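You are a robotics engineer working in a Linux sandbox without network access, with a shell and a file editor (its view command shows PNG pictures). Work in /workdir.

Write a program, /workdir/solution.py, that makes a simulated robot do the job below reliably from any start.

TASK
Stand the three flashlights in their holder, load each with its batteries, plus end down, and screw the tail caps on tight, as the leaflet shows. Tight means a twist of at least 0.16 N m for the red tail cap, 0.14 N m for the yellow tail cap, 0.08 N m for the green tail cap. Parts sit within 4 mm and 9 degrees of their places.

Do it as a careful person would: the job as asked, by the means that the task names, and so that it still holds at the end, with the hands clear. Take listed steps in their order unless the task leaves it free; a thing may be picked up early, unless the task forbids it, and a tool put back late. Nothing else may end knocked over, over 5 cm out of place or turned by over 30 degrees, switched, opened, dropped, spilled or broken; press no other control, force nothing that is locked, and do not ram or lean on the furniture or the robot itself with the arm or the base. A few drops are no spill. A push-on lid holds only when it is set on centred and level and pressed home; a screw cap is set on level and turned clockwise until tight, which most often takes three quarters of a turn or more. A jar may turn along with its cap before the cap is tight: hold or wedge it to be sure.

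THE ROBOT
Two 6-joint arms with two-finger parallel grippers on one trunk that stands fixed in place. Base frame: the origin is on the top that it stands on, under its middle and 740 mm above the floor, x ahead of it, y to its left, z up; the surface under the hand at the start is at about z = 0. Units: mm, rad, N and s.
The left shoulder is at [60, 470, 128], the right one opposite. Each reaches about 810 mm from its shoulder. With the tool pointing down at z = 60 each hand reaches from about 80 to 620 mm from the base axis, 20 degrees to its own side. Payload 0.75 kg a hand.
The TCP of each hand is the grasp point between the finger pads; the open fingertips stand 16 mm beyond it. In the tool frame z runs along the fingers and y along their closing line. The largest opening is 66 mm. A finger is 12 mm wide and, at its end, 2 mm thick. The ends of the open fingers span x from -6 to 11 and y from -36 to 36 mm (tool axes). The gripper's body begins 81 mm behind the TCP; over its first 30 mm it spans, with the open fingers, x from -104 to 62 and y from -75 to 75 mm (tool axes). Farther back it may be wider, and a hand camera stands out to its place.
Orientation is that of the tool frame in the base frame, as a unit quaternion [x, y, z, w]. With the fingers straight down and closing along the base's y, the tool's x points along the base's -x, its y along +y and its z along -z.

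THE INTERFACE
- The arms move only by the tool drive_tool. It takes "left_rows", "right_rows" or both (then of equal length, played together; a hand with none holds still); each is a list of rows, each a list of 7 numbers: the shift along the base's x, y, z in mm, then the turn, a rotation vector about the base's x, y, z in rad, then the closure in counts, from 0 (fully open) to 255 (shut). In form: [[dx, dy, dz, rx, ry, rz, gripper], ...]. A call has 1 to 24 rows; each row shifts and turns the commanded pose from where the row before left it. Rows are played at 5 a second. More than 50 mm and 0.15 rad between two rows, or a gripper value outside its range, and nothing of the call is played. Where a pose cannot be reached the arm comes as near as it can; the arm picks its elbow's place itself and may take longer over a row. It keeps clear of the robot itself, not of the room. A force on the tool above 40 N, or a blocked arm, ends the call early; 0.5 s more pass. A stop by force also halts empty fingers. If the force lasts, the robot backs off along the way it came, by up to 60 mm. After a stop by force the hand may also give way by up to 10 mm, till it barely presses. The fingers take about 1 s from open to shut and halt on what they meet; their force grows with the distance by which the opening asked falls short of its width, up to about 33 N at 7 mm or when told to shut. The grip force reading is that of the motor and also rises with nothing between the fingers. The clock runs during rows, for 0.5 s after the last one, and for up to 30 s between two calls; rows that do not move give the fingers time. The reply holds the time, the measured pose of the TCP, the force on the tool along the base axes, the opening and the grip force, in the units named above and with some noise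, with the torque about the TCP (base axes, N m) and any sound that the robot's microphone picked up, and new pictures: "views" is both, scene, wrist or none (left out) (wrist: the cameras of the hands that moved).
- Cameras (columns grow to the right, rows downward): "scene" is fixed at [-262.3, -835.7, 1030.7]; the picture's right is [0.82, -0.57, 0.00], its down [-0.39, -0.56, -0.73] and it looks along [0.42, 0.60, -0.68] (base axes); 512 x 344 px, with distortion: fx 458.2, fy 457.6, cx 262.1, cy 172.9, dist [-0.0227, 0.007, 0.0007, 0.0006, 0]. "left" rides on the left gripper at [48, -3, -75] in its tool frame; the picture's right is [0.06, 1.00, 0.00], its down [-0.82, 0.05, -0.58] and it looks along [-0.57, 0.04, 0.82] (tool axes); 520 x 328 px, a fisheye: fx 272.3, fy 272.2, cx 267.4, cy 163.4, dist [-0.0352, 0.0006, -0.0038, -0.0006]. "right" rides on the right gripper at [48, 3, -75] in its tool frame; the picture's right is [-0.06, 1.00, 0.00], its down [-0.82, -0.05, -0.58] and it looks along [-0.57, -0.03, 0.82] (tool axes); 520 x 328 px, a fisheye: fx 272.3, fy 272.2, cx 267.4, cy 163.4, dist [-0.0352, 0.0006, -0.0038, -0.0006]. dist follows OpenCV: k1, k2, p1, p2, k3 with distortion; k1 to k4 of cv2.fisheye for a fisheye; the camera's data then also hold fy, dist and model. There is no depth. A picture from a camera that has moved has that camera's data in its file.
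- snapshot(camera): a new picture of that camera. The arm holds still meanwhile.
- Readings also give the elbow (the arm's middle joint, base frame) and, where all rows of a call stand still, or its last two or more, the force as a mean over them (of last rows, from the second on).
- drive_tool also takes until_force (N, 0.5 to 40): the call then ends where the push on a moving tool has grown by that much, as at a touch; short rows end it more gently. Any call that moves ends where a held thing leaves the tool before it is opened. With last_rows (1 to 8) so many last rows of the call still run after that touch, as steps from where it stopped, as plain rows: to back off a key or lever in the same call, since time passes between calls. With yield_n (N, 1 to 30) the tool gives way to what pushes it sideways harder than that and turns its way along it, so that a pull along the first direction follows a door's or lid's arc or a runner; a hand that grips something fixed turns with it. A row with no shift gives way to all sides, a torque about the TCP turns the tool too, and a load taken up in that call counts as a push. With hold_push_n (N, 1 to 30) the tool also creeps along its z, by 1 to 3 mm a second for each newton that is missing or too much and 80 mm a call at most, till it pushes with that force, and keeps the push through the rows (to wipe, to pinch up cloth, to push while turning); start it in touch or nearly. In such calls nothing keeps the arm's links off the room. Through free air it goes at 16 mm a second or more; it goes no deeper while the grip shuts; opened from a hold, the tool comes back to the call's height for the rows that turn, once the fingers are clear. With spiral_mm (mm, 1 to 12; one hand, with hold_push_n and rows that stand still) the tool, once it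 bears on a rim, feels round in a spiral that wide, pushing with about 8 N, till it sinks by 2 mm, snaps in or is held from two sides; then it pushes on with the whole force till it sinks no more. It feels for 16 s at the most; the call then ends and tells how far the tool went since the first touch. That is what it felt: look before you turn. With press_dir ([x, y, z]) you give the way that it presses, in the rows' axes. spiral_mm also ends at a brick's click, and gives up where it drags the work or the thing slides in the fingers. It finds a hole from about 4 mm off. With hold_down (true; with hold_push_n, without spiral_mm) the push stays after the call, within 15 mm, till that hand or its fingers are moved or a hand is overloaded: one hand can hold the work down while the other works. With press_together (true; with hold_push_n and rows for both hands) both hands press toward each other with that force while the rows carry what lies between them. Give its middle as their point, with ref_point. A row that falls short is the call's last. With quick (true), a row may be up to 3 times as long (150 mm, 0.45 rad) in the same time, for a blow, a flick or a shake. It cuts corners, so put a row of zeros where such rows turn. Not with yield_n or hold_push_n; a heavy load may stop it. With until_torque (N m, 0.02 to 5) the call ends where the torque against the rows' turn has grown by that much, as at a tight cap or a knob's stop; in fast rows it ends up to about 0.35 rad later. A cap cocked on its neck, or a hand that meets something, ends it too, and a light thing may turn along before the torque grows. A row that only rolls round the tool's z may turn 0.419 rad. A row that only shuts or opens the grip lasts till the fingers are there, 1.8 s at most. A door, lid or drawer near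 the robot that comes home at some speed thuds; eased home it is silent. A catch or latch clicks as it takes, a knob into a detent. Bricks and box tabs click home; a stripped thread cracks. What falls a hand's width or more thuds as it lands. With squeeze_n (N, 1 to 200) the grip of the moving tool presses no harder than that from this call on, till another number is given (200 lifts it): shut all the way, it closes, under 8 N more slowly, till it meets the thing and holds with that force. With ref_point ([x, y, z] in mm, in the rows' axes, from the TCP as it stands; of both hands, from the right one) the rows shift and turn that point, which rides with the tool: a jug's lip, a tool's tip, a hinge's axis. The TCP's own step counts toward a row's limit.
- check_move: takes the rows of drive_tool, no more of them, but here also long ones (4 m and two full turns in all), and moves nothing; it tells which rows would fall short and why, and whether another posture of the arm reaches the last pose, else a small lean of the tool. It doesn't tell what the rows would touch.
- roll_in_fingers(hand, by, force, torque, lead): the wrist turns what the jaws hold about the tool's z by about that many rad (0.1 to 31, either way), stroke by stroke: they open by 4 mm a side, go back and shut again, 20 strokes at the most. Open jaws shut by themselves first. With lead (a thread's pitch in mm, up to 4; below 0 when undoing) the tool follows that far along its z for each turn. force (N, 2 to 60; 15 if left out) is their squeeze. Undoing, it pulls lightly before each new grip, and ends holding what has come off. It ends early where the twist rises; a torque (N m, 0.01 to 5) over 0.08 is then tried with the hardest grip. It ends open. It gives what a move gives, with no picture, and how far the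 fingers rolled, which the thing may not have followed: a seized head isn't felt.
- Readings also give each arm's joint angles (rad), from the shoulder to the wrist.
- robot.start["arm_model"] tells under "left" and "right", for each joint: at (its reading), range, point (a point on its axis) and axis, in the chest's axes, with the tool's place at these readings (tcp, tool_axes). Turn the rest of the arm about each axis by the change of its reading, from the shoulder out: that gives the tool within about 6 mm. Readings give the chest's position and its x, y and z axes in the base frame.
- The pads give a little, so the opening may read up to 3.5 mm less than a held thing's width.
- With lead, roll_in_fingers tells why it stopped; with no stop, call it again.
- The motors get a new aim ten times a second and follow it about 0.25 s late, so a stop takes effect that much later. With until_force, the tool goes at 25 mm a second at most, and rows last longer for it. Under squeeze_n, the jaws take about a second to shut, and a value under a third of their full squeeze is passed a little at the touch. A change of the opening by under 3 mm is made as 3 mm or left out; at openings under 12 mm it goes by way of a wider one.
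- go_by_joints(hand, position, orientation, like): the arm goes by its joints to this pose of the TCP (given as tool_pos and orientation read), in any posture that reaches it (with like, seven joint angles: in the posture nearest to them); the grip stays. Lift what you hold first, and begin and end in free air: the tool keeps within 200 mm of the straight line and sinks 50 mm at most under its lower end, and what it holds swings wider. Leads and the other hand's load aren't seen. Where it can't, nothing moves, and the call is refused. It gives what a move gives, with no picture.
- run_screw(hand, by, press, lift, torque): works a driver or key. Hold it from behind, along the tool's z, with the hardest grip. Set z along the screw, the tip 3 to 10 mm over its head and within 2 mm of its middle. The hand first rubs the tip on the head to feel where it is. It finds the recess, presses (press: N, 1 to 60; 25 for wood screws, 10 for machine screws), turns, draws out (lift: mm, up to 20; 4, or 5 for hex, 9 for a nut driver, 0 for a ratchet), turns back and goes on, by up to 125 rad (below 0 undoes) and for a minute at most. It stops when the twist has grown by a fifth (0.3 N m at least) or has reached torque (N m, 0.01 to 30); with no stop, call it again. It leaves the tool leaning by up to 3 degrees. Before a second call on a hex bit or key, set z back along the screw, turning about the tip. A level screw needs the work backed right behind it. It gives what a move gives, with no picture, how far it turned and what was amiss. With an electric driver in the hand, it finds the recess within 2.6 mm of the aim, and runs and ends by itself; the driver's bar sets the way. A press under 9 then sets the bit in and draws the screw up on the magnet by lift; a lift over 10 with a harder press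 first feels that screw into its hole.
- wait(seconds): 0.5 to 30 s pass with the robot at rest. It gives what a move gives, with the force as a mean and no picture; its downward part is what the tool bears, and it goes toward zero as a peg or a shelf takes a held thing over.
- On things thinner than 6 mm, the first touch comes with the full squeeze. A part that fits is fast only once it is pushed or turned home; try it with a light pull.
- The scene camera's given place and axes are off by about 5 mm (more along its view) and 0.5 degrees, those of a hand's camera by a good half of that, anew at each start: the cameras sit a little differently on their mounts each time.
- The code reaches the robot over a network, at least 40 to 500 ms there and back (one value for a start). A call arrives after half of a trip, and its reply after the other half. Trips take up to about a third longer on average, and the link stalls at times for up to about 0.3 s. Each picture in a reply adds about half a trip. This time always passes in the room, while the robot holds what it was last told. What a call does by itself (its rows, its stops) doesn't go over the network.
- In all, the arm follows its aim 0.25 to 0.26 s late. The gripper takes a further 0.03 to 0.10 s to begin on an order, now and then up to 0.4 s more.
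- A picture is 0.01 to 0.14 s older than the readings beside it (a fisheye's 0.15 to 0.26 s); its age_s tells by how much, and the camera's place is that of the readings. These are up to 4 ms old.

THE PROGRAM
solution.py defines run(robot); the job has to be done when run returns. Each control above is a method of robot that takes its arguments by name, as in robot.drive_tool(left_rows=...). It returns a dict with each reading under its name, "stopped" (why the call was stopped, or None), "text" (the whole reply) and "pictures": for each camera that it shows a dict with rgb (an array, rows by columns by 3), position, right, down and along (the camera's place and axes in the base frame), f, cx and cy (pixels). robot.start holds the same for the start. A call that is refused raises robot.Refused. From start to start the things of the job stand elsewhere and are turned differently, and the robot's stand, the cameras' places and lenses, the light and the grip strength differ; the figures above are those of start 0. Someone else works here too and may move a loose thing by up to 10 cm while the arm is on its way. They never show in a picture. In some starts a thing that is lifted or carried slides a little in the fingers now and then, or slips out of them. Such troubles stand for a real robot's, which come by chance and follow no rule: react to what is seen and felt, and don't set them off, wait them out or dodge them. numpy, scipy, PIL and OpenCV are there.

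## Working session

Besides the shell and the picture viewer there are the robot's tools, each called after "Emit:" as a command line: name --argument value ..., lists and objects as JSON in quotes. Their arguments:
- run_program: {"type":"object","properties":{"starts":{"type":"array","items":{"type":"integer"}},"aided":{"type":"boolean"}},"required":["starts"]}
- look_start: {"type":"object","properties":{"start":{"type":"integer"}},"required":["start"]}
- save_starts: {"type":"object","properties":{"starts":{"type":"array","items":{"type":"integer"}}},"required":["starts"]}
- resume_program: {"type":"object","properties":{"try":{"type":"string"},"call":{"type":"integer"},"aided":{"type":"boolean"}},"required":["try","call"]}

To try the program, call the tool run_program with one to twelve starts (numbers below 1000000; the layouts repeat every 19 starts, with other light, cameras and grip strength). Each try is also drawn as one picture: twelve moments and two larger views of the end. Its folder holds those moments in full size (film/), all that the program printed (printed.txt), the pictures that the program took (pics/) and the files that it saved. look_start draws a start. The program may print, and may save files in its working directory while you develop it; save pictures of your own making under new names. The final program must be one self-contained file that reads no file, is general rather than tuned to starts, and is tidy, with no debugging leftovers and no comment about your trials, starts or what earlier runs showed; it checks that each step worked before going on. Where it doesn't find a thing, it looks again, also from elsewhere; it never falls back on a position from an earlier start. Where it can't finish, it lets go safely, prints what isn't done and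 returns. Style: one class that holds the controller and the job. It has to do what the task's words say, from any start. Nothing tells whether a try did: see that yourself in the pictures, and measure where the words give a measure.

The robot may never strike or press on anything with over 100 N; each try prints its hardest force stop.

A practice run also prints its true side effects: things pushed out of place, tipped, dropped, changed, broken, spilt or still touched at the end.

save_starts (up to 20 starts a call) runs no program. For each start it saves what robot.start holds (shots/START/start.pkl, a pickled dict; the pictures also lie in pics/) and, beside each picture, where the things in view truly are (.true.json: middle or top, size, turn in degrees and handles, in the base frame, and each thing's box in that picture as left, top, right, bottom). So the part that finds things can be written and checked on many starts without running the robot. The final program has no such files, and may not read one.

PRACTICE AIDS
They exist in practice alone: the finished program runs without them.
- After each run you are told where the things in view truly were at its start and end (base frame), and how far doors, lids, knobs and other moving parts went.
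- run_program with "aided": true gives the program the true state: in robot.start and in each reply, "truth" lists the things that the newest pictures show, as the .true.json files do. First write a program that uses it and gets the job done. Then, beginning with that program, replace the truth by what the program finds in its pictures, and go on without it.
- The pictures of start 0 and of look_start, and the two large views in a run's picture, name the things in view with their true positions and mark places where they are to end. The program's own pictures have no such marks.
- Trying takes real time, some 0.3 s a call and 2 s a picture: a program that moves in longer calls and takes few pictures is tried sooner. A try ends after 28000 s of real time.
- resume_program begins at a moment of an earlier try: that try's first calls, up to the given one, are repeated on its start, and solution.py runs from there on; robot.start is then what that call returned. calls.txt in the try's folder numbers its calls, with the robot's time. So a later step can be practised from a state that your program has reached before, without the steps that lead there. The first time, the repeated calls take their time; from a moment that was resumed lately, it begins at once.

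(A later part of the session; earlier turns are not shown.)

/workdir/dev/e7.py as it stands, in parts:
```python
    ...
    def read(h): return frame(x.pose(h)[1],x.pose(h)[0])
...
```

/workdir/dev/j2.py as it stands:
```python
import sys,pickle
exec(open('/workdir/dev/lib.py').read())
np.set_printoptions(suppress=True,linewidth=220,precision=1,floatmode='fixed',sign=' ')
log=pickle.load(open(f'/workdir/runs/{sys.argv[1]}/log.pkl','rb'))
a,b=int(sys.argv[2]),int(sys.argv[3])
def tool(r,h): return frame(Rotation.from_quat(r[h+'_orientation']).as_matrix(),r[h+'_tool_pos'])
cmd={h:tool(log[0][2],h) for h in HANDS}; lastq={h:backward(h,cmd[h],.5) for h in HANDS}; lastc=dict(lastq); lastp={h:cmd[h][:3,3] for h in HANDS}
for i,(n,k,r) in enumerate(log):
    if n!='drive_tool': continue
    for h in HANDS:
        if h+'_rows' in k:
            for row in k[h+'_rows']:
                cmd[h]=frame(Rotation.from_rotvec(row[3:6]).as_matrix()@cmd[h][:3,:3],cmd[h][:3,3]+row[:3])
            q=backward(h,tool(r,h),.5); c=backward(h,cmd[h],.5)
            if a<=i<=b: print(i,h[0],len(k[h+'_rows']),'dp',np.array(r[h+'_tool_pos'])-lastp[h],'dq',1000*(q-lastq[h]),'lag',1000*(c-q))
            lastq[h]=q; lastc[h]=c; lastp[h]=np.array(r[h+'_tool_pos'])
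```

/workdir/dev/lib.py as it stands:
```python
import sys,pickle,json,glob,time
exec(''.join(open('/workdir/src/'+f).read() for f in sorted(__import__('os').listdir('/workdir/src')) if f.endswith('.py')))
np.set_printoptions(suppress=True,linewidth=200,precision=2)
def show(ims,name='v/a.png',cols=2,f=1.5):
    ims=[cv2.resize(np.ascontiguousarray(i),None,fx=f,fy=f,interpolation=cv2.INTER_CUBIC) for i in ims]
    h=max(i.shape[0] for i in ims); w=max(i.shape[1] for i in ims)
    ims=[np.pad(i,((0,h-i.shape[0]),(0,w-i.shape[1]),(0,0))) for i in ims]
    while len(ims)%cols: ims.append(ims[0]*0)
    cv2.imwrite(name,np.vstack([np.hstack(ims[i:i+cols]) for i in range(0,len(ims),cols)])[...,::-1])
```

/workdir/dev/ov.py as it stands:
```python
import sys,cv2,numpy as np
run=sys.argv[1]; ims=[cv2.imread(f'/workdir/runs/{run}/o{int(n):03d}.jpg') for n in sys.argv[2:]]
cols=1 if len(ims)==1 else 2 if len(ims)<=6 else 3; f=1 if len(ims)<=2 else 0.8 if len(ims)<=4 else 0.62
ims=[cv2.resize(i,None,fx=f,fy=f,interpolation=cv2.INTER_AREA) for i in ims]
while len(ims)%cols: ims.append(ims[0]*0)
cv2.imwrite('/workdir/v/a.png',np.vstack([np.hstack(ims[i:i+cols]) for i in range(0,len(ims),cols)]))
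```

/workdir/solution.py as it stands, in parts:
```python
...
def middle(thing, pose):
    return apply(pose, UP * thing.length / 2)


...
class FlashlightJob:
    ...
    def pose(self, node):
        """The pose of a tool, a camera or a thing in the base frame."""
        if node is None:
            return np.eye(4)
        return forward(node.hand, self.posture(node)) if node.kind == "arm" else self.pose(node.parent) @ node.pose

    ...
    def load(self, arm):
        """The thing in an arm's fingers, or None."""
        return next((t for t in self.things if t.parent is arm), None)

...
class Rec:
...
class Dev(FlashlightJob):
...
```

```bash
cd /workdir; awk '/CHECK lights/{f=1} f' runs/015_start9/notes.txt | cut -d'#' -f1 | cut -c1-220
```

```text
CHECK lights 177
PICK D cell 1 left 348
 44 c180 l in tool [ -3.7 -6.3 131.4] op 49.5 err [-0.2 0.8 -0.7] tilt 90 D10.76/5 <  
 45 c183 l in tool [19.7 0.4 57.8] op 49.5 err [-0.1 0.8 -0.6] tilt 90 D10.67/2 < g3.3,-2.9 t0.6,-1.4  
 46 c185 l in tool [28.8 -0.3 25.9] op 49.5 err [ 0. 0.7 -0.6] tilt 90 D10.54/2 D1+0.54/0 < g1.5,0.3  
 47 c190 l in tool [32.1 -0.1 18.2] op 32.2 err [ 0.2 0.6 -0.9] tilt 90 D10.58/2 D1+0.58/0 < g0.3,1.2 t0.8,-1.0 g0.4,1.4  
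LINE D cell 1
 48 c195 l tip [ 0.4 0.6 28.1] sd [1.1 1.3 1.8] lean [ 2.4 -4.2] err [-2.4 0.5 0.4] tilt 175 D10.35/0 D1+0.41/0 <  
 49 c196 r tip [ 1.7 1.4 26.5] sd [0.5 1.2 0.4] lean [ 1.7 -4.9] err [-1.6 1. -1.2] tilt 175 rl0.88/3 D10.90/4 <  
 50 c202 l tip [ 0.1 -1.3 12.8] sd [0.7 0.3 0.3] lean [0.4 0.2] err [-0.8 -1. -0.7] tilt 179 rl0.86/2 D10.38/0 D1+0.40/0 < g5.9,-5.0 g0.9,4.7 t0.9,3.3 t0.1,-5.8 g1.1,0.5  
 51 c203 r tip [ 0.3 -1.2 12.7] sd [0.4 0.3 0.2] lean [ 0.3 -0. ] err [-0.7 -1. -0.8] tilt 179 rl0.95/1 D10.78/1 <  
 52 c207 l tip [-0.4 0.7 5.5] sd [0.5 0.3 0.2] lean [0.3 0.4] err [-0.4 0.1 -1. ] tilt 179 rl0.88/1 D10.39/0 D1+0.30/14 < g0.6,-1.8 t0.6,-0.7 t0.4,1.8  
 53 c208 r tip [-0.3 0.9 5.4] sd [0.3 0.3 0.2] lean [0.2 0.2] err [-0.3 0.2 -1.1] tilt 179 rl0.90/1 D10.79/0 <  
 54 c210 l tip [-0.1 0.5 3. ] sd [0.4 0.3 0.2] lean [0.3 0.5] err [-0.1 -0.1 -0.5] tilt 179 rl0.83/1 D10.39/0 D1+0.39/0 < t0.3,-0.8  
 55 c211 r tip [-0. 0.5 3. ] sd [0.3 0.3 0.2] lean [0.2 0.4] err [-0.1 -0.1 -0.5] tilt 179 rl0.92/0 D10.79/0 <  
 56 c213 l tip [ 0.5 1. -5.4] sd [0.3 0.3 0.2] lean [0. 0.3] err [ 0.3 0.2 -3.9] tilt 179 rl0.51/22 rl+0.52/1 D10.40/0 D1+0.35/18 < g0.8,2.0  
 57 c214 r tip [ 0.5 1. -4.9] sd [0.3 0.2 0.2] lean [-0.1 0.4] err [ 0.2 0.2 -3.4] tilt 179 rl0.78/0 D10.84/17 <  
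 58 c216 l in tool [181.7 -3. 67.2] op 32.2 err [ 1.5 -0.2 0.2] tilt 0 rl0.46/1 rl+0.46/3 < g0.9,5.1  
 59 c217 r in tool [109.6 -15.6 236.1] op 65.8 err [ 1.5 -0.1 0.2] tilt 0 rl0.91/0 <  
 60 c220 l in tool [230.1 -6.5 80.1] op 50.1 err [ 1.5 -0.1 0.2] tilt 0  < g2.5,1.0  
 61 c221 r in tool [109.7 -15.6 236. ] op 65.8 err [ 1.5 -0.2 0.2] tilt 0 rl0.93/0 <  
PICK D cell 2 left 421
 62 c224 l in tool [-30. -18. 120.] op 50.1 err [ 0.3 0.4 -0.9] tilt 90 D20.71/0 <  
 63 c227 l in tool [10.7 1.6 60.5] op 50.1 err [ 0.4 0.4 -0.8] tilt 90 D20.75/0 < g3.0,1.2 t1.1,-1.2  
 64 c229 l in tool [27.4 -0.1 29.7] op 50.1 err [ 0.5 0.2 -0.8] tilt 90 D20.71/1 < g0.5,1.3  
 65 c235 l in tool [30.1 0. 21.5] op 32.2 err [-0.4 0.5 0.6] tilt 89 D20.72/4 < g1.4,-0.8 t1.4,-1.3 t0.0,-0.7 g0.4,-3.3  
LINE D cell 2
 66 c238 l tip [ 1.2 0.9 38.3] sd [0.9 0.3 0.5] lean [ 0.4 -1.7] err [ 1.3 0.1 -0.3] tilt 179 D20.48/1 D2+0.35/0 <  
 67 c239 r tip [ 0.2 0.2 38. ] sd [0.4 0.3 0.3] lean [ 0.6 -1.6] err [ 0.4 0.5 -0.5] tilt 179 rl0.92/0 D20.75/2 <  
 68 c242 l tip [ 1.3 -0.7 11.3] sd [0.5 0.2 0.2] lean [-0.2 0.2] err [ 0.1 -0.5 -1.2] tilt 179 rl0.96/1 D20.47/0 D2+0.35/0 < g0.8,-3.4 t1.2,-1.5  
 69 c243 r tip [ 1.2 -0.8 11.3] sd [0.3 0.2 0.2] lean [-0.1 0.2] err [ 0. -0.6 -1.2] tilt 179 rl0.93/0 D20.83/0 <  
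 70 c245 l tip [0.5 0.1 4.8] sd [0.4 0.2 0.2] lean [-0.2 0.3] err [ 0.3 -0.6 -0.7] tilt 179 rl0.86/1 D20.49/0 D2+0.33/1 < g0.5,1.4  
 71 c246 r tip [0.4 0.1 4.8] sd [0.3 0.2 0.2] lean [-0.2 0.3] err [ 0.2 -0.6 -0.7] tilt 179 rl0.90/0 D20.78/0 <  
 72 c248 l tip [-0.2 0.4 -2.7] sd [0.3 0.2 0.2] lean [-0.3 0.7] err [ 0.5 -0.1 -1.2] tilt 178 rl0.62/1 rl+0.60/2 D20.48/0 D2+0.30/2 < g0.6,3.8  
 73 c249 r tip [-0.4 0.3 -2.8] sd [0.3 0.2 0.2] lean [-0.2 0.7] err [ 0.4 -0.2 -0.3] tilt 178 rl0.90/0 D20.76/1 <  
 74 c251 l in tool [166. -0.8 88.6] op 32.2 err [ 1.7 -0.4 0.2] tilt 0 rl0.59/1 rl+0.58/1 < g0.3,1.3  
 75 c252 r in tool [108.6 -15.2 235.6] op 65.8 err [ 1.7 -0.3 0.2] tilt 0 rl0.86/0 <  
 76 c255 l in tool [208.4 0.7 106.6] op 50.1 err [ 1.8 -1.3 0.2] tilt 0  < g1.8,-3.3  
 77 c256 r in tool [108.4 -15.2 235.5] op 65.8 err [ 1.8 -1.3 0.2] tilt 0 rl0.45/0 rl+0.45/0 <  
PICK C cell 1 right 481
 78 c260 r in tool [-34.3 -4. 117.1] op 42.8 err [ 0.6 -0.7 0.3] tilt 90 C10.69/0 <  
 79 c262 r in tool [ 3.2 0.9 57.5] op 42.8 err [ 0.7 -0.7 0.3] tilt 90 C10.67/0 < g2.0,0.1  
 80 c264 r in tool [21.8 0.2 31.5] op 42.8 err [ 0.7 -0.9 0.2] tilt 90 C10.77/1 < g1.2,0.1  
 81 c268 r in tool [25.8 0.2 26.3] op 24.4 err [ 1.4 -1.2 -0.9] tilt 90 C10.77/1 < g0.6,0.5 g1.3,-1.2  
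LINE C cell 1
 82 c273 r tip [-0.2 3.4 35.6] sd [1. 0.4 0.7] lean [0.7 1. ] err [-0. -0.6 -1.4] tilt 178 C10.64/0 C1+0.61/0 <  
 83 c274 l tip [-0.3 2.9 35.9] sd [0.5 0.4 0.4] lean [0.9 1.9] err [-0.1 -0.9 -1.2] tilt 178 yl0.92/1 C10.76/2 <  
 84 c278 r tip [-0.9 -0.2 12.4] sd [0.6 0.2 0.3] lean [0.3 0.8] err [-0.9 -0.4 -0.6] tilt 179 yl0.78/3 C10.57/0 C1+0.58/0 < g0.8,-4.3 t0.8,-5.8 g1.0,-1.2  
 85 c279 l tip [-0.8 0.1 12.3] sd [0.4 0.2 0.3] lean [0.3 0.7] err [-0.8 -0.2 -0.7] tilt 179 yl0.83/2 C10.62/0 C1+0.63/0 <  
 86 c282 r tip [0.6 0.1 3.6] sd [0.4 0.2 0.3] lean [0.1 0.1] err [-0.5 -0.5 -0.4] tilt 180 yl0.57/2 yl+0.58/1 C10.55/0 C1+0.57/0 < g1.4,0.7 t0.4,-0.5  
 87 c283 l tip [0.5 0.1 3.4] sd [0.3 0.2 0.2] lean [0.1 0.2] err [-0.5 -0.5 0.4] tilt 179 yl0.81/1 C10.59/1 C1+0.63/1 <  
 88 c285 r tip [-0.6 -0.5 -7.4] sd [0.4 0.2 0.2] lean [0.1 0.5] err [-0.6 -0.9 -0.4] tilt 179 yl0.54/1 yl+0.54/0 C10.61/0 C1+0.60/0 < g0.9,-0.5  
 89 c286 l tip [-0.5 -0.3 -7.5] sd [0.3 0.2 0.2] lean [0.1 0.6] err [-0.6 -0.7 -0.5] tilt 179 yl0.36/2 yl+0.32/2 C10.59/1 C1+0.52/0 <  
 90 c288 r in tool [170.2 -0. 133. ] op 24.4 err [1.4 0.1 0.4] tilt 0 yl0.45/2 yl+0.53/1 < g0.9,0.8  
 91 c289 l in tool [113. 8.7 308.7] op 50.1 err [1.5 0.1 0.4] tilt 0 yl0.73/2 <  
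 92 c292 r in tool [210.3 4.1 160.2] op 42.3 err [1.5 0.1 0.4] tilt 0 yl0.49/2 yl+0.49/0 < g2.7,-1.5  
 93 c293 l in tool [113.3 8.8 309.1] op 50.1 err [1.5 0.2 0.4] tilt 0 yl0.89/1 <  
PICK C cell 2 right 546
 94 c296 r in tool [ 11.1 10. 121.8] op 42.3 err [ 1.2 -0.9 -1. ] tilt 90 C20.72/2 <  
 95 c299 r in tool [18.7 0.4 54.4] op 42.3 err [ 1.5 -0.7 -0.6] tilt 90 C20.61/7 C2+0.60/0 < g3.8,1.3 t0.6,-1.5  
 96 c301 r in tool [26.8 -0.1 25.8] op 42.3 err [ 1.5 -0.6 -0.6] tilt 90 C20.53/4 C2+0.48/0 < g1.5,1.4  
 97 c305 r in tool [30.4 0.4 17.6] op 24.4 err [ 1.2 -1. 0.1] tilt 90 C20.64/1 C2+0.66/0 < g0.4,-0.6 g1.5,-0.2  
LINE C cell 2
 98 c310 r tip [-0.2 2.3 31.3] sd [1.1 1.3 1.8] lean [-0.1 1.6] err [-1.3 -0.7 -1.7] tilt 179 C20.53/0 C2+0.54/0 <  
 99 c311 l tip [ 0.6 2.3 32.8] sd [0.4 1.3 0.4] lean [-0.2 1.5] err [-0.6 -0.8 -0.2] tilt 179 yl0.83/0 C20.51/1 C2+0.54/0 <  
 100 c313 r tip [-2.8 0.9 12.9] sd [0.5 0.2 0.3] lean [-0.3 1. ] err [-0.1 -0.4 -0.1] tilt 179 yl0.86/2 C20.53/0 C2+0.51/1 < g1.0,0.2  
 101 c314 l tip [-3. 0.9 12.9] sd [0.3 0.2 0.2] lean [-0.3 1. ] err [-0.2 -0.4 -0.1] tilt 179 yl0.91/0 C20.84/0 <  
 102 c321 r tip [-2. -0.4 2.2] sd [0.4 0.3 0.2] lean [0.5 0.2] err [-0.9 -0. -0.8] tilt 179 yl0.57/0 yl+0.67/1 C20.55/0 C2+0.57/0 < g0.6,-0.0 t0.7,-0.7 t0.6,-1.8 t0.9,-1.1 t0.9,-1.9 t0.3,-0.8  
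 103 c322 l tip [-1.8 -0.3 2.2] sd [0.3 0.3 0.2] lean [0.4 0.2] err [-0.7 0. -0.8] tilt 179 yl0.87/0 C20.71/1 <  
 104 c326 r tip [-1.2 -0.4 4.2] sd [0.3 0.2 0.2] lean [0.3 0. ] err [-0.2 -0.1 0.2] tilt 180 yl0.64/0 yl+0.60/0 C20.50/0 C2+0.56/0 < t0.7,0.8 t1.1,1.9 t0.3,0.9  
 105 c327 l tip [-1.3 -0.4 4.2] sd [0.3 0.2 0.2] lean [0.2 0. ] err [-0.3 -0.1 0.2] tilt 180 yl0.84/0 C20.65/0 C2+0.69/0 <  
 106 c329 r tip [-1.6 -0.3 3.8] sd [0.3 0.2 0.2] lean [0.2 0.1] err [-0.6 0. -0.2] tilt 180 yl0.66/1 C20.55/0 C2+0.56/0 < t0.1,0.5  
 107 c330 l tip [-1.5 -0.2 3.7] sd [0.2 0.2 0.2] lean [0.2 0.1] err [-0.5 0.1 -0.3] tilt 180 yl0.82/0 C20.73/1 <  
 108 c332 r tip [-1.5 -0.3 3.1] sd [0.3 0.2 0.2] lean [0.2 0.2] err [-0.5 0. 0.1] tilt 179 yl0.56/0 yl+0.58/0 C20.52/0 C2+0.52/0 < t0.1,0.2  
 109 c333 l tip [-1.5 -0.3 3.1] sd [0.2 0.2 0.2] lean [0.2 0.2] err [-0.5 0. 0.1] tilt 179 yl0.88/1 C20.67/0 <  
 110 c335 r tip [-1.9 -2. -8.3] sd [0.3 0.5 0.5] lean [-0. 0.6] err [ 0.1 0.5 -0.3] tilt 179 yl0.36/1 yl+0.34/0 C20.54/0 C2+0.54/0 < g1.5,-1.2  
 111 c336 l tip [-1.8 -2. -8.5] sd [0.3 0.5 0.3] lean [0. 0.7] err [ 0.1 0.5 -0.5] tilt 179 yl0.66/4 C20.53/0 C2+0.59/0 <  
 112 c338 r in tool [197.8 4.3 77.5] op 24.4 err [1.4 0.1 0.5] tilt 0 yl0.49/2 yl+0.57/3 < g0.8,0.3  
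 113 c339 l in tool [137.5 12.1 269.2] op 50.1 err [1.4 0.1 0.5] tilt 0 yl0.72/1 <  
 114 c342 r in tool [241.5 5.7 92.2] op 42.3 err [1.4 0.1 0.5] tilt 0  < g1.3,-3.1  
 115 c343 l in tool [137.8 12.4 269.4] op 50.1 err [1.4 0.1 0.5] tilt 0 yl0.74/0 <  
PICK C cell 3 right 622
 116 c346 r in tool [-42.5 1.3 123.2] op 42.3 err [ 0.8 -0.6 -0.9] tilt 90 C30.55/1 C3+0.70/0 <  
 117 c349 r in tool [ 4.5 -0.2 56.5] op 42.3 err [ 0.7 -0.5 -0.9] tilt 90 C30.68/0 < g2.9,-0.5 t1.0,-2.4  
 118 c351 r in tool [22.7 0.6 30.8] op 42.3 err [ 0.6 -0.5 -0.9] tilt 90 C30.73/0 < g1.3,-0.7  
 119 c357 r in tool [28.7 0.1 25.5] op 24.4 err [ 0.7 -0.1 -0.7] tilt 90 C30.77/4 < g1.2,0.7 t1.1,-1.0 t0.5,-1.0 g0.2,-0.0  
LINE C cell 3
 120 c361 r tip [ 0.2 3.1 28.4] sd [0.9 0.3 0.4] lean [0.8 2.1] err [-0.5 -0.8 0.4] tilt 177 yl0.52/3 yl+0.52/1 C30.81/0 <  
 121 c362 l tip [-0. 2.7 28.1] sd [0.5 0.3 0.3] lean [1.1 2.6] err [-0.6 -1. 0.1] tilt 177 yl0.84/1 C30.72/3 <  
 122 c366 r tip [-0.9 0.3 12.2] sd [0.6 0.2 0.3] lean [0.1 0.4] err [-1. -0.4 -0.8] tilt 179 yl0.76/2 C30.75/0 < g2.3,-7.4 g1.6,-5.8 g0.6,-0.8  
 123 c367 l tip [-0.9 0.2 12.3] sd [0.4 0.2 0.2] lean [0.1 0.3] err [-1. -0.6 -1.7] tilt 180 yl0.83/0 C30.78/0 <  
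 124 c369 r tip [ 0. -0.2 5.1] sd [0.4 0.2 0.2] lean [-0.1 0.2] err [-0.1 -0.1 0.1] tilt 180 yl0.69/1 C30.74/0 < g0.4,1.4  
 125 c370 l tip [-0. -0.3 5. ] sd [0.3 0.2 0.2] lean [-0. 0.3] err [-0.1 -0.1 -0. ] tilt 180 yl0.81/0 C30.76/1 <  
 126 c372 r tip [ 0.4 -1.3 -6.4] sd [0.4 0.2 0.2] lean [-0.1 0.3] err [-0.7 -1.2 -0.4] tilt 180 yl0.51/0 yl+0.50/0 C30.76/0 < g0.8,0.1  
 127 c373 l tip [ 0.5 -1.1 -6.6] sd [0.3 0.2 0.2] lean [-0. 0.3] err [-0.6 -0.9 -0.6] tilt 180 yl0.63/1 yl+0.70/2 C30.80/1 <  
 128 c375 r in tool [173.7 -0. 129. ] op 24.4 err [1.4 0.2 0.5] tilt 0 yl0.36/1 yl+0.27/0 < g0.4,-0.0  
 129 c376 l in tool [148.7 24.2 256.7] op 50.1 err [1.4 0.2 0.5] tilt 0 yl0.73/1 <  
 130 c379 r in tool [211.4 -0.8 157.7] op 42.3 err [1.4 0.2 0.5] tilt 0  < g0.8,-1.5  
 131 c380 l in tool [148.6 24. 256.5] op 50.1 err [1.4 0.2 0.5] tilt 0 yl0.37/0 yl+0.40/1 <  
```

```bash
cd /workdir && python dev/ov.py 015_start9 54 55 77 124 125 131; tail -12 runs/015_start7/notes.txt | cut -c1-260; echo; tail -32 runs/015_start2/notes.txt | cut -d'#' -f1| cut -c1-240
```

```text
 45 c157 r tip [1. 0.8 5.9] sd [0.3 0.3 0.2] lean [ 0.3 -0.1] err [-1. -0.4 -0.6] tilt 179 rl0.94/0 D10.90/1 <  # hh0.89/0 rc1.00/0 yl0.90/0
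 46 c164 l tip [ 1. -0. 7.6] sd [0.4 0.3 0.3] lean [-0.3 0.2] err [-0.3 -0. -0.9] tilt 179 rl0.82/0 D10.40/1 D1+0.43/18 < t1.1,3.0 t1.4,-3.6 t2.0,4.6 g0.8,1.7 t0.4,3.0 t0.6,2.1  # yl0.23/0 yl+0.33/5
 47 c165 r tip [ 0.9 -0. 7.5] sd [0.3 0.2 0.2] lean [-0.3 0.1] err [-0.4 0. -1. ] tilt 179 rl0.87/0 D10.94/1 <  # hh0.89/0 rc1.00/0 yl0.64/0 yl+0.62/0
 48 c167 l tip [ 0.5 0.6 -5.2] sd [0.4 0.2 0.2] lean [-0.4 -0.1] err [-0.8 -0.5 -1.7] tilt 179 rl0.54/3 rl+0.56/2 D10.42/0 D1+0.40/2 < g0.7,0.2  # yl0.58/1 yl+0.61/1
 49 c168 r tip [ 0.5 0.6 -5.2] sd [0.3 0.2 0.2] lean [-0.3 -0.1] err [-0.8 -0.5 -1.7] tilt 179 rl0.77/1 D10.85/0 <  # hh0.87/0 rc1.00/0
 50 c170 l in tool [165.3 -0.7 90.6] op 32.4 err [ 0.8 -2.8 0.6] tilt 0 rl0.45/1 rl+0.49/1 < g0.7,0.1  # D10.00/0 D1+0.36/22 yl0.63/1 yl+0.70/2
 51 c171 r in tool [110.7 -22.5 245.9] op 65.9 err [ 0.8 -2.8 0.6] tilt 0 rl0.87/0 <  # hh0.87/0 rc1.00/0 D10.84/1
 52 c174 l in tool [213.1 -0.7 113. ] op 49.4 err [ 0.8 -2.8 0.6] tilt 0  < g0.2,1.2  # yl0.65/1
 53 c175 r in tool [111.1 -22.5 245.9] op 65.9 err [ 0.8 -2.8 0.6] tilt 0 rl0.91/0 <  # hh0.91/0 rc1.00/0 yl0.74/0
PICK D cell 2 left 329
FORGET D cell 2
 54 c177 l  D20.00/0 D2+0.26/21 <  # hh0.79/0 yl0.74/0 gl0.51/2 gl+0.55/1 A10.46/4 A1+0.47/6 A20.43/0 A2+0.66/0

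 113 c383 r tip [ 0.5 -2.4 1.5] sd [0.4 1. 0.7] lean [ 0. -0.2] err [-2.4 -2.8 -1.5] tilt 178 yl0.24/5 yl+0.18/3 C10.39/1 C1+0.54/0 < t0.2,-1.4  
 114 c384 l tip [ 0.4 -2.4 1.4] sd [0.3 1. 0.6] lean [ 0. -0.] err [-2.4 -2.7 -1.6] tilt 178 yl0.70/1 C10.85/1 <  
 115 c386 r tip [ 0.7 -2.9 1.1] sd [0.4 1. 0.7] lean [0. 0.] err [-2.2 -3.2 -1.9] tilt 178 yl0.18/6 yl+0.27/6 C10.43/2 C1+0.55/0 < t0.3,-1.8  
 116 c387 l tip [ 0.6 -2.9 1.1] sd [0.3 1. 0.6] lean [-0. 0.1] err [-2.2 -3.1 -1.9] tilt 178 yl0.72/0 C10.81/1 <  
 117 c389 r tip [ 0.6 -2.3 -7.7] sd [0.3 0.2 0.2] lean [ 0.3 -0.3] err [-1.1 -1.7 -0.7] tilt 178 yl0.49/7 yl+0.50/2 C10.48/1 C1+0.55/1 < g2.0,-1.3  
 118 c390 l tip [ 0.6 -2.4 -7.8] sd [0.3 0.2 0.2] lean [ 0.3 -0.2] err [-1.1 -1.7 -0.8] tilt 178 yl0.35/1 yl+0.21/5 C10.82/0 <  
 119 c392 r in tool [211.9 1.8 38.9] op 24.4 err [-4.9 -0.3 -0.1] tilt 0 yl0.39/0 yl+0.43/1 < g0.8,3.7  
 120 c393 l in tool [112.4 0.6 293. ] op 50.2 err [-4.9 -0.3 -0.1] tilt 0 yl0.47/1 yl+0.37/4 <  
 121 c396 r in tool [258.3 3.7 46.5] op 42.6 err [-4.9 -1.3 -0.1] tilt 0  < g2.3,-1.1  
 122 c397 l in tool [112.2 0.4 292.6] op 50.2 err [-4.9 -1.3 -0.1] tilt 0 yl0.76/1 <  
PICK C cell 2 right 811
 123 c400 r in tool [-40.5 4.9 120.4] op 42.6 err [-5.8 -1.3 -0.4] tilt 90 C20.80/1 <  
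 124 c403 r in tool [ 4.9 0.7 58.7] op 42.6 err [-5.8 -1.4 -0.4] tilt 90 C20.78/0 < g5.0,-1.7 g1.0,-1.2  
 125 c405 r in tool [23. 0.8 33.2] op 42.6 err [-5.8 -1.4 -0.4] tilt 90 C20.79/1 < g1.1,0.9  
 126 c409 r in tool [27.7 -0. 25.9] op 24.4 err [-4.9 -1.6 -0.5] tilt 90 C20.86/4 < g0.3,-0.5 g2.5,0.5  
LINE C cell 2
 127 c414 r tip [ 5.5 2.7 27.7] sd [0.9 0.4 0.9] lean [1.1 1.4] err [ 0.1 -1. -0.3] tilt 177 C20.79/1 <  
 128 c415 l tip [ 5.8 3.4 27.5] sd [0.4 0.4 0.4] lean [1.1 1.8] err [ 0.5 -0.1 -0.5] tilt 177 yl0.79/2 C20.73/3 <  
 129 c418 r tip [-0.4 -1.3 12. ] sd [0.5 0.2 0.3] lean [0.5 0. ] err [-0. 0.4 -0. ] tilt 179 yl0.58/1 yl+0.59/0 C20.76/0 < g2.6,-17.2 g0.5,-1.2  
 130 c419 l tip [-0.4 -1.4 12. ] sd [0.3 0.2 0.2] lean [0.5 0.2] err [ 0. 0.4 -1. ] tilt 179 yl0.76/0 C20.63/1 C2+0.70/1 <  
 131 c423 r tip [-0.9 -1.8 2.7] sd [0.4 0.2 0.3] lean [ 0.1 -0. ] err [ 0.3 -0.2 -0.3] tilt 180 yl0.46/2 yl+0.46/0 C20.77/0 < g0.7,-0.2 t0.8,-0.9 t0.4,-0.7  
 132 c424 l tip [ 1.3 -3.3 2.1] sd [0.5 0.8 0.5] lean [-3.4 2.5] err [ 0.9 -0.6 -1. ] tilt 179 yl0.74/0 C20.58/0 C2+0.76/1 <  
 133 c427 r tip [-3.7 -0.8 4.5] sd [0.5 0.3 0.3] lean [ 2.9 -1.6] err [ 0.7 0.3 -0.5] tilt 176 yl0.52/0 yl+0.52/0 C20.69/12 < g1.7,-1.9 t0.4,0.7  
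 134 c428 l tip [-3.6 -0.8 4.5] sd [0.3 0.3 0.2] lean [ 2.7 -1.4] err [ 0.7 0.3 -0.5] tilt 176 yl0.75/0 C20.71/0 <  
 135 c432 r tip [-1. -1.4 3.9] sd [0.4 0.2 0.3] lean [ 0.9 -0.5] err [ 0.6 0. -0.1] tilt 178 yl0.47/0 yl+0.47/0 C20.71/1 < g1.9,-2.8 t0.5,0.0 t0.3,0.2  
 136 c433 l tip [-0.9 -1.4 3.9] sd [0.3 0.2 0.2] lean [ 0.8 -0.4] err [-0.4 0.2 -0.1] tilt 178 yl0.73/0 C20.71/1 <  
 137 c438 r tip [-1.3 -2.5 2.8] sd [0.4 0.2 0.3] lean [0.6 0.2] err [ 0.1 -0.7 -0.2] tilt 179 yl0.48/1 yl+0.48/0 C20.69/0 < t1.8,0.6 t1.5,-0.3 t2.3,-2.8 t0.5,-0.5  
 138 c439 l tip [-1.3 -2.3 2.8] sd [0.3 0.2 0.2] lean [0.5 0.2] err [ 1.1 -0.6 -1.2] tilt 178 yl0.73/0 C20.69/0 <  
 139 c441 r tip [-3.2 -0.3 -1.5] sd [0.4 0.2 0.2] lean [ 0.7 -1. ] err [ 0.3 -0. -0.5] tilt 178 yl0.59/5 yl+0.60/1 C20.64/0 C2+0.72/0 < g2.9,5.7  
 140 c442 l tip [-3.2 -0.4 -1.4] sd [0.3 0.2 0.2] lean [ 0.7 -0.8] err [ 0.3 -0. -0.4] tilt 178 yl0.67/0 C20.66/1 <  
 141 c444 r in tool [175.4 -4. 129.9] op 24.4 err [-3.8 1.7 -1.1] tilt 2 yl0.36/10 yl+0.43/2 < g0.8,1.8  
 142 c445 l in tool [116. 6. 304.6] op 50.2 err [-3.8 1.7 -1.1] tilt 2 yl0.16/2 yl+0.54/2 <  
```

View /workdir/v/a.png

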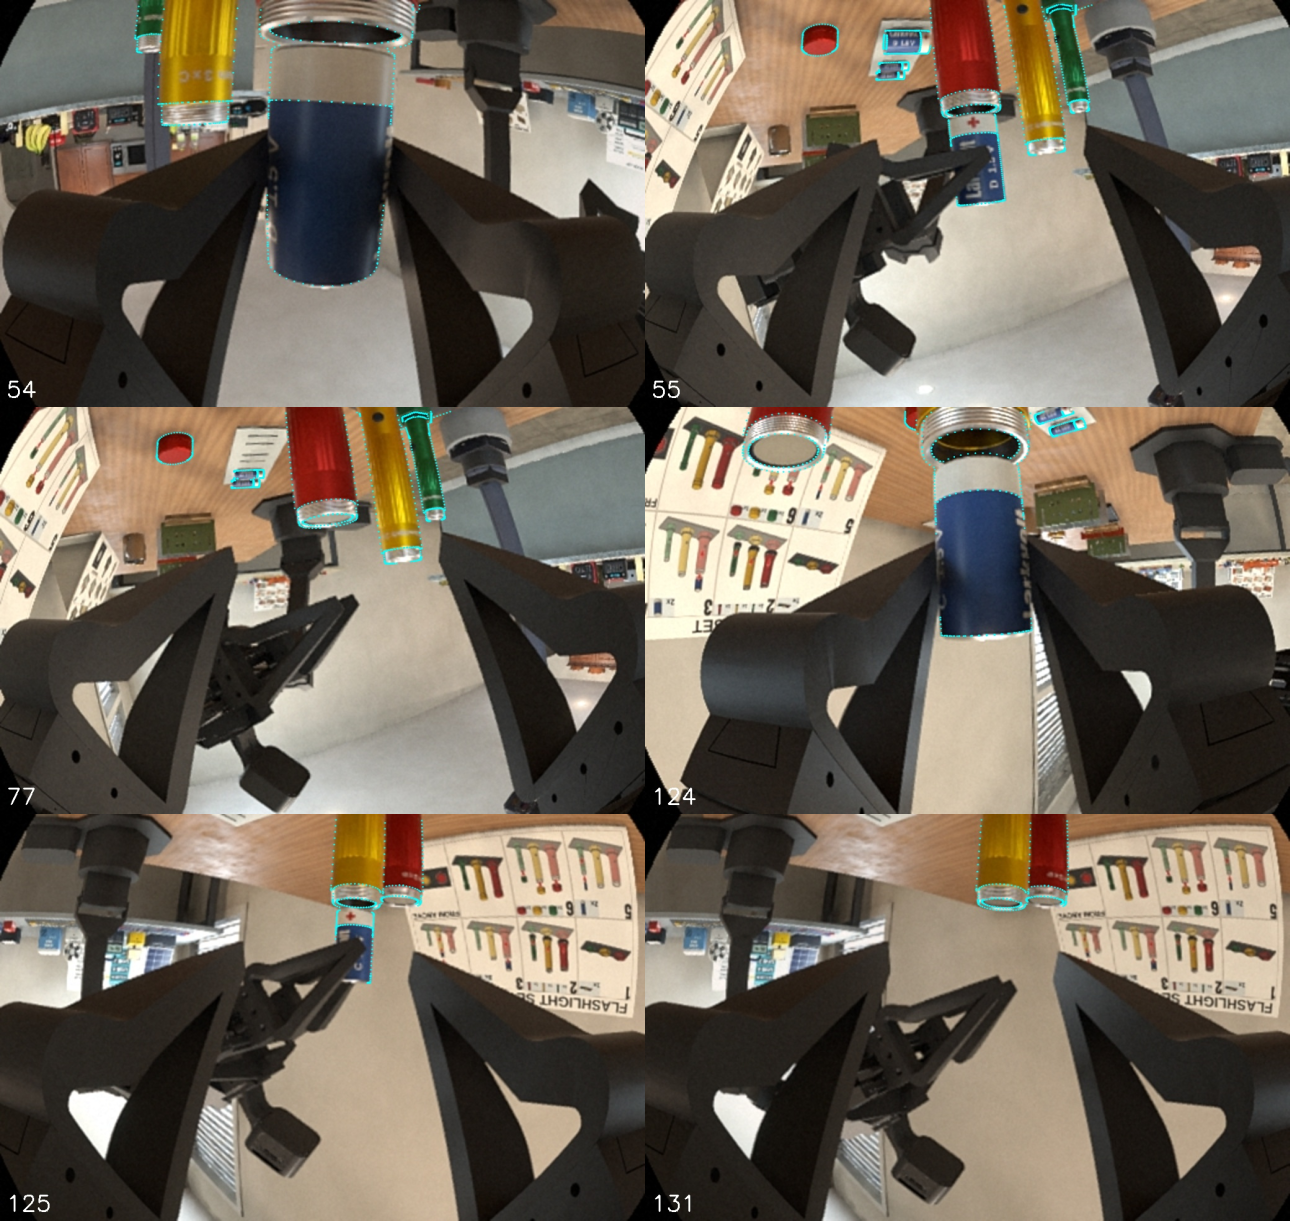

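```bash
cd /workdir && python dev/ov.py 015_start7 39 54; grep -n "D cell\|D2" runs/015_start7/notes.txt | cut -c1-60,100-400 | tail -12 | cut -c1-250; python dev/j2.py 015_start2 410 441;  python dev/j2.py 015_start7 150 164
```

```text
26: 21 c90 l in tool [ 1.2 -1.5 297. ] op 61.3 err [-3.1 -0.D10.19/0 D20.84/0 gl0.55/1 gl+0.67/1 A10.53/0 A1+0.53/0 A20.67/0
27: 22 c92 l in tool [ 3.5 1. 232.8] op 61.3 err [-3.2 -0.6 .1  # D10.13/0 D20.71/0 gl0.90/0 A10.67/0 A20.70/0
28: 23 c96 l in tool [ 3.6 -0.3 181.7] op 61.3 err [-3.3 -0.,-2.3 t2.4,-0.7 t0.5,-0.6  # D10.53/0 D20.85/3 gl0.00/0 A10.82/1 A20.71/0
29: 24 c100 l in tool [ 2.8 -0.5 174.1] op 34.6 err [-3.8 -0,-0.8  # D20.90/0 gl0.93/2 A10.74/0 A20.72/0
39:PICK D cell 1 left 257
40: 32 c128 l in tool [-22. -4.7 131.9] op 49.4 err [-2.2 -0# hh0.84/0 D20.71/3 yl0.66/0 gl0.50/0 gl+0.57/0 A10.52/13 A1+0.50/1 A20.56/2 A2+0.58/0
41: 33 c131 l in tool [10.3 -1.7 61.7] op 49.4 err [-2.5 -0..5,-1.8  # hh0.84/1 D20.70/2 gl0.67/1 A10.46/1 A20.45/2 A2+0.58/0
42: 34 c133 l in tool [27.8 0.3 29.9] op 49.4 err [-2.4 -1. h0.64/1 hh+0.61/1 D20.68/1 gl0.70/1 A10.56/8 A1+0.36/23 A20.49/3 A2+0.09/10
44:LINE D cell 1
63:PICK D cell 2 left 329
64:FORGET D cell 2
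65: 54 c177 l  D20.00/0 D2+0.26/21 <  # hh0.79/0 yl0.74/0 gl.43/0 A2+0.66/0
410 r 20 dp [  78.3   99.4  108.2] dq [ 111.4  -96.5 -316.5  -44.0 -198.4 -777.7] lag [ 15.2 -11.3 -12.8 -16.4 -14.3   9.4]
411 r 20 dp [  63.0   97.0  100.3] dq [  92.6   85.8 -278.0   -5.5 -341.1 -723.1] lag [ 12.0   3.9   9.0 -27.7 -40.2  27.1]
412 l 13 dp [-28.6   9.3   0.8] dq [ -305.1  -251.9   235.1   771.7  -231.4 -1339.4] lag [ -9.4 -34.3  22.0  19.1 -19.7 -13.6]
413 l 13 dp [-146.3  -46.4   -2.2] dq [-552.2 -183.8  372.3  611.8 -242.0 -963.2] lag [ -2.4 -22.3  13.0  11.5  -7.4 -14.4]
416 r 7 dp [ -2.4  -4.2 -31.8] dq [   7.8   -4.2  114.3   61.6 -111.2  -60.3] lag [ 15.5 -28.3  15.4 -31.3 -38.5  34.0]
417 r 6 dp [-2.5 -1.9 16.0] dq [  2.2 -28.6  -4.8  -4.3   1.0  11.3] lag [ 17.8 -31.8   7.0 -40.1 -38.9  40.7]
420 r 5 dp [-1.6 -0.7 -8.7] dq [  2.1  -0.9  34.5  40.7 -33.5 -47.2] lag [ 17.3   4.5  11.9 -43.2 -36.1  44.5]
421 r 4 dp [-0.1  0.1 -0.7] dq [ 0.5  1.3 -0.9 -3.9  1.8  2.0] lag [ 16.8   3.2  12.8 -43.1 -40.9  42.5]
422 r 4 dp [ 1.0 -0.2  0.2] dq [ 0.2 -0.4  1.0 -4.7 -6.0  6.1] lag [ 16.7   3.7  11.8 -40.0 -38.9  40.6]
425 r 7 dp [ 1.3  0.8 -1.0] dq [ -4.0   1.3  13.0  52.3 -21.6  26.1] lag [ 12.6 -13.9  20.2 -16.0 -39.0  20.2]
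426 r 4 dp [-1.7 -1.5  2.5] dq [ -1.7 -11.3  12.9  31.6  -7.6 -23.0] lag [ 14.3 -26.6  12.0 -40.3 -31.4  43.2]
429 r 6 dp [ 0.9 -1.2 -3.7] dq [ -1.9   5.9  -6.7 -34.2  16.1 -25.2] lag [ 14.6   6.1   5.6 -33.6 -36.2  32.9]
430 r 4 dp [-0.3  1.9  2.8] dq [  0.7   1.3  -6.2  13.3   0.8 -10.1] lag [ 13.8   4.8   6.9 -29.8 -37.0  31.4]
431 r 4 dp [ 0.6 -0.3  0.2] dq [-2.4  0.1  0.2  6.6  0.8 -5.0] lag [ 16.3   4.7   6.7 -45.2 -37.7  42.7]
434 r 4 dp [ 1.0  0.0  0.1] dq [-0.1  1.0 -1.6 -6.4 -2.4 -7.7] lag [ 15.5   4.0  11.2 -33.1 -32.6  30.1]
435 r 4 dp [-2.4  0.8 -0.9] dq [  2.0   0.5   1.9  11.9   4.9 -10.0] lag [ 13.5   3.5   8.5 -45.0 -28.0  46.5]
436 r 4 dp [ 1.3 -2.7 -2.4] dq [ -3.4  -0.4  -0.3 -28.5   9.2  29.1] lag [ 13.0   3.9   6.6 -20.4 -31.1  19.9]
437 r 4 dp [-0.5  1.6  2.3] dq [  1.0   1.2  -6.1   8.1   2.8 -12.1] lag [ 12.0   3.4   7.5  -7.1 -33.9  11.5]
440 r 7 dp [-1.4  1.3 -4.0] dq [  0.7   0.7  25.0  72.4 -29.0 -67.1] lag [ 17.1   7.6  21.4 -37.5 -43.0  35.0]
152 l 4 dp [-0.1  0.2  0.5] dq [-0.2 -1.9  2.1  0.2 -0.5 -3.0] lag [  0.8 -27.6 -21.6  -5.9  11.4  -2.0]
155 l 4 dp [-0.1  0.3 -0.2] dq [ 0.2 -0.5 -0.0 -2.7  1.2 -1.1] lag [ -0.2 -23.0 -22.0   4.3  12.2  -2.3]
158 l 4 dp [ 1.0  0.2  2.0] dq [ 0.3 -2.6  4.3 10.4 -2.4 -7.2] lag [ -1.4 -17.5 -23.9   1.9  13.4   2.2]
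159 l 4 dp [-1.6  0.1 -6.5] dq [-2.7 -0.1 21.1  0.6 -4.9 -0.3] lag [  1.4 -17.4 -39.4  -8.6  13.7   7.5]
160 l 4 dp [-0.2 -2.0  8.3] dq [  0.1  -1.3 -24.9  -2.2  -1.8  -0.9] lag [  1.3 -16.1 -38.5   0.3  15.5   0.9]
161 l 4 dp [ 0.0  1.8 -2.8] dq [ 0.0 -7.2 21.6 -0.3 -2.0 -8.1] lag [  2.4 -28.4 -31.4   1.8  14.1   1.7]
162 l 4 dp [ 0.4  0.1  1.3] dq [ 0.0  1.0 -3.6  4.4  2.2  0.5] lag [  2.4 -29.4 -18.7   3.5   5.1   1.2]
163 l 4 dp [-0.1 -1.1 -0.9] dq [-0.1 -0.9  5.5  1.1 -7.9  1.4] lag [  2.5 -28.5 -13.6   4.0   5.7  -0.3]
```

View /workdir/v/a.png

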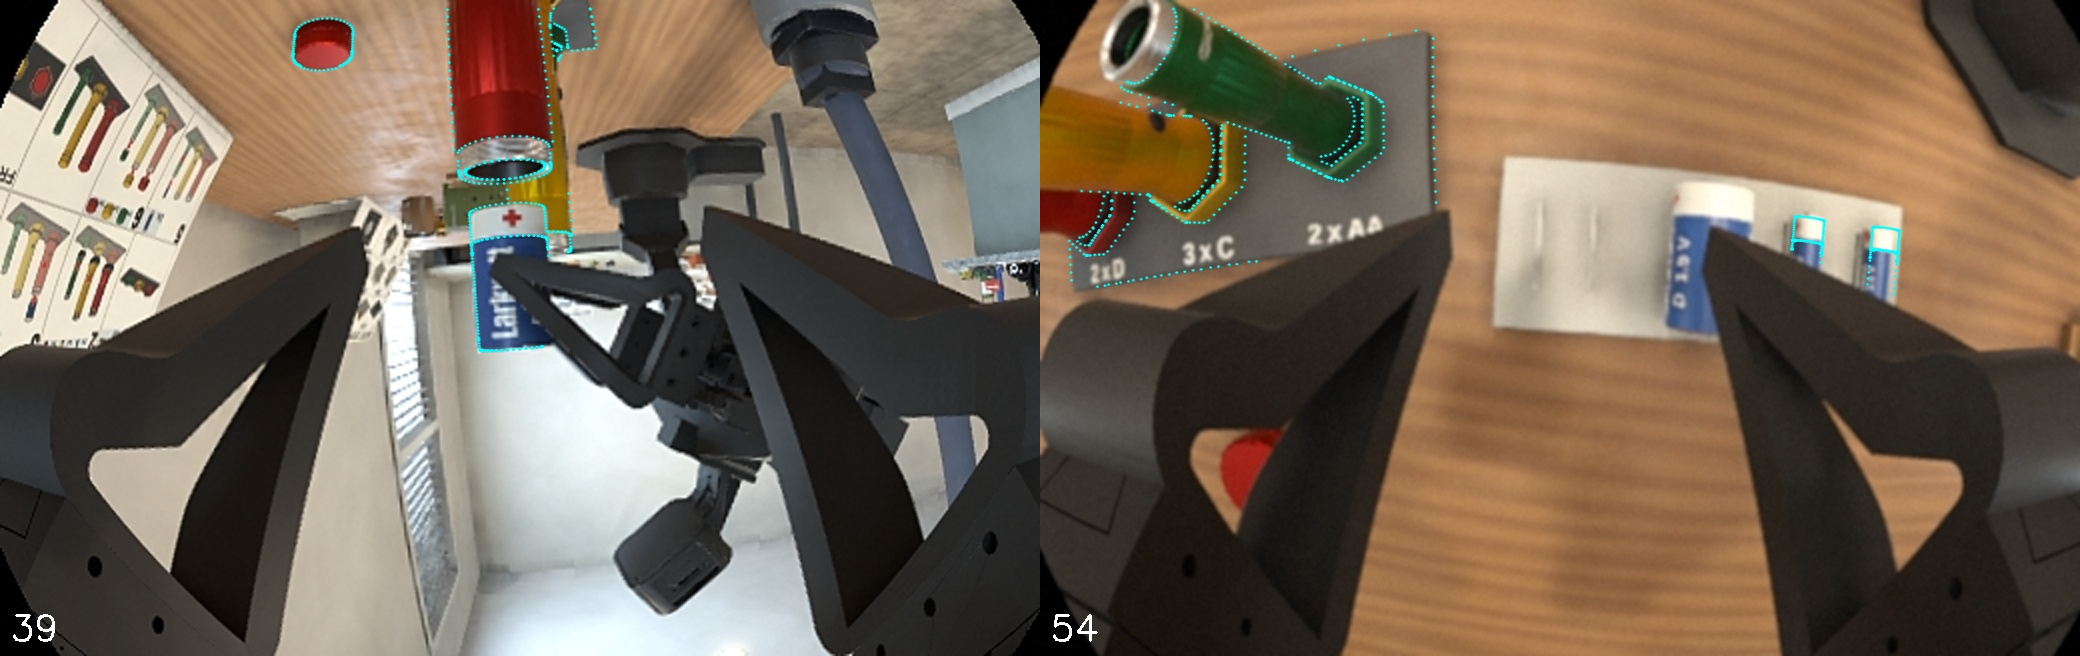

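```bash
cd /workdir && cat > dev/rp.py <<'E'
"""replay a run's own solution.py against its log; hook file optional"""
import sys,pickle,os
run=sys.argv[1]
os.makedirs('/tmp/rp',exist_ok=True); os.chdir('/tmp/rp')
class End(Exception): pass
class Replay:
    class Refused(Exception): pass
    def __init__(s,run): s.L=pickle.load(open(f'/workdir/runs/{run}/log.pkl','rb')); s.start=s.L[0][2]; s.i=0
    def __getattr__(s,n):
        def f(**k):
            s.i+=1
            if s.i>=len(s.L) or s.L[s.i][0]!=n: raise End((s.i,n))
            return s.L[s.i][2]
        return f
exec(open(f'/workdir/runs/{run}/solution.py').read())
Rec.save=lambda s:None
if len(sys.argv)>2: exec(open(sys.argv[2] if sys.argv[2][0]=='/' else '/workdir/dev/'+sys.argv[2]).read())
try: run(Replay(sys.argv[1]))
except End as e: print('end',e)
E
cat > /tmp/h.py <<'E'
_f=Dev.follow
def f(s,v,w=()):
    r=_f(s,v,w)
    print(s.n,[middle(t,s.pose(t)) if t.pose is not None else None for t in s.things if t.name[0]=='D'])
    return r
Dev.follow=f
E
time python dev/rp.py 015_start7 /tmp/h.py | awk 'NR<=2 || NR>=20' | cut -c1-100 | sed -n '1,24p;36,40p'
```

```text
1 [array([258.2, 234. ,  21.7]), array([259.4, 177.4,  21.5])]
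2 [array([258.1, 234. ,  21.7]), array([259.3, 177.3,  21.5])]
20 [array([258.1, 179.2,  21.6]), array([257.8, 178.5,  21.9])]
21 [array([257.9, 178.9,  21.6]), array([257.6, 178.3,  21.8])]
22 [array([257.9, 178.9,  21.6]), array([257.6, 178.3,  21.8])]
23 [array([257.8, 178.9,  21.5]), array([257.6, 178.3,  21.8])]
24 [array([257.8, 179. ,  21.4]), array([257.6, 178.3,  21.7])]
25 [array([257.9, 179.2,  21.4]), array([257.7, 178.4,  21.7])]
26 [array([258. , 179.1,  21.5]), array([257.7, 178.4,  21.7])]
27 [array([258. , 179. ,  21.5]), array([257.7, 178.3,  21.8])]
28 [array([258. , 179. ,  21.5]), array([257.7, 178.2,  21.8])]
29 [array([258. , 178.9,  21.5]), array([257.7, 178.2,  21.8])]
30 [array([257.7, 179.1,  21.5]), array([257.4, 178.3,  21.8])]
31 [array([257.7, 179.2,  21.5]), array([257.4, 178.4,  21.8])]
32 [array([257.8, 178.1,  21.4]), array([257.7, 177.6,  21.6])]
33 [array([257.5, 178.4,  21.5]), array([257.4, 177.8,  21.6])]
34 [array([257.6, 178. ,  21.6]), array([257.5, 177.7,  21.6])]
35 [array([257.9, 179.1,  66.5]), array([257.5, 177.7,  21.6])]
36 [array([ 241.8, -106.2,  239.7]), array([257.4, 177.8,  21.6])]
37 [array([ 240.6, -106.3,  239.6]), array([257.5, 178.1,  21.6])]
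38 [array([ 243.5, -102.5,  225.5]), array([257.5, 178.2,  21.6])]
39 [array([ 243.3, -102.4,  225.3]), array([257.5, 178.2,  21.6])]
40 [array([ 243.9, -101.8,  215. ]), array([257.5, 178.2,  21.6])]
41 [array([ 243.8, -101.7,  214.8]), array([257.5, 178.3,  21.6])]
53 [array([ 242.8, -101.8,   81.1]), array([257.6, 178.4,  21.6])]
54 [array([ 242.9, -101.9,   81.1]), None]
Mishap the D cell 2 is not seen where it was expected
real	1m8.240s
user	1m27.902s
sys	0m0.287s
```

```bash
cd /workdir && sed -n 1,25p runs/015_start7/notes.txt | grep -o '^ *[0-9]* c[0-9]* .\|D[12]+*[0-9.]*/[0-9]*\|^[A-Z].*' | tr '\n' ' ' | cut -c1-900
```

```text
PICK green flashlight left 72  1 c36 l D10.46/9 D1+0.36/0 D20.59/1 D2+0.57/0  2 c39 l D10.00/0 D1+0.00/0 D20.61/2 D2+0.60/0  3 c42 l D10.00/0 D1+0.61/16 D20.73/1  4 c47 l LINE green flashlight  5 c49 l  6 c51 l  7 c53 l  8 c55 l  9 c57 l  10 c60 l PICK red flashlight right 144  11 c62 r D20.67/5  12 c65 r D20.77/0  13 c68 r D20.61/1 D2+0.65/1  14 c73 r D20.68/0 LINE red flashlight  15 c76 r D10.08/0 D1+0.89/11 D20.82/4  16 c78 r D10.87/0 D20.80/0  17 c80 r D10.80/0 D20.78/0  18 c82 r D10.75/0 D20.79/0  19 c84 r D10.80/0 D20.77/0  20 c87 r D10.89/0 D20.82/0 PICK yellow flashlight left 193 
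```

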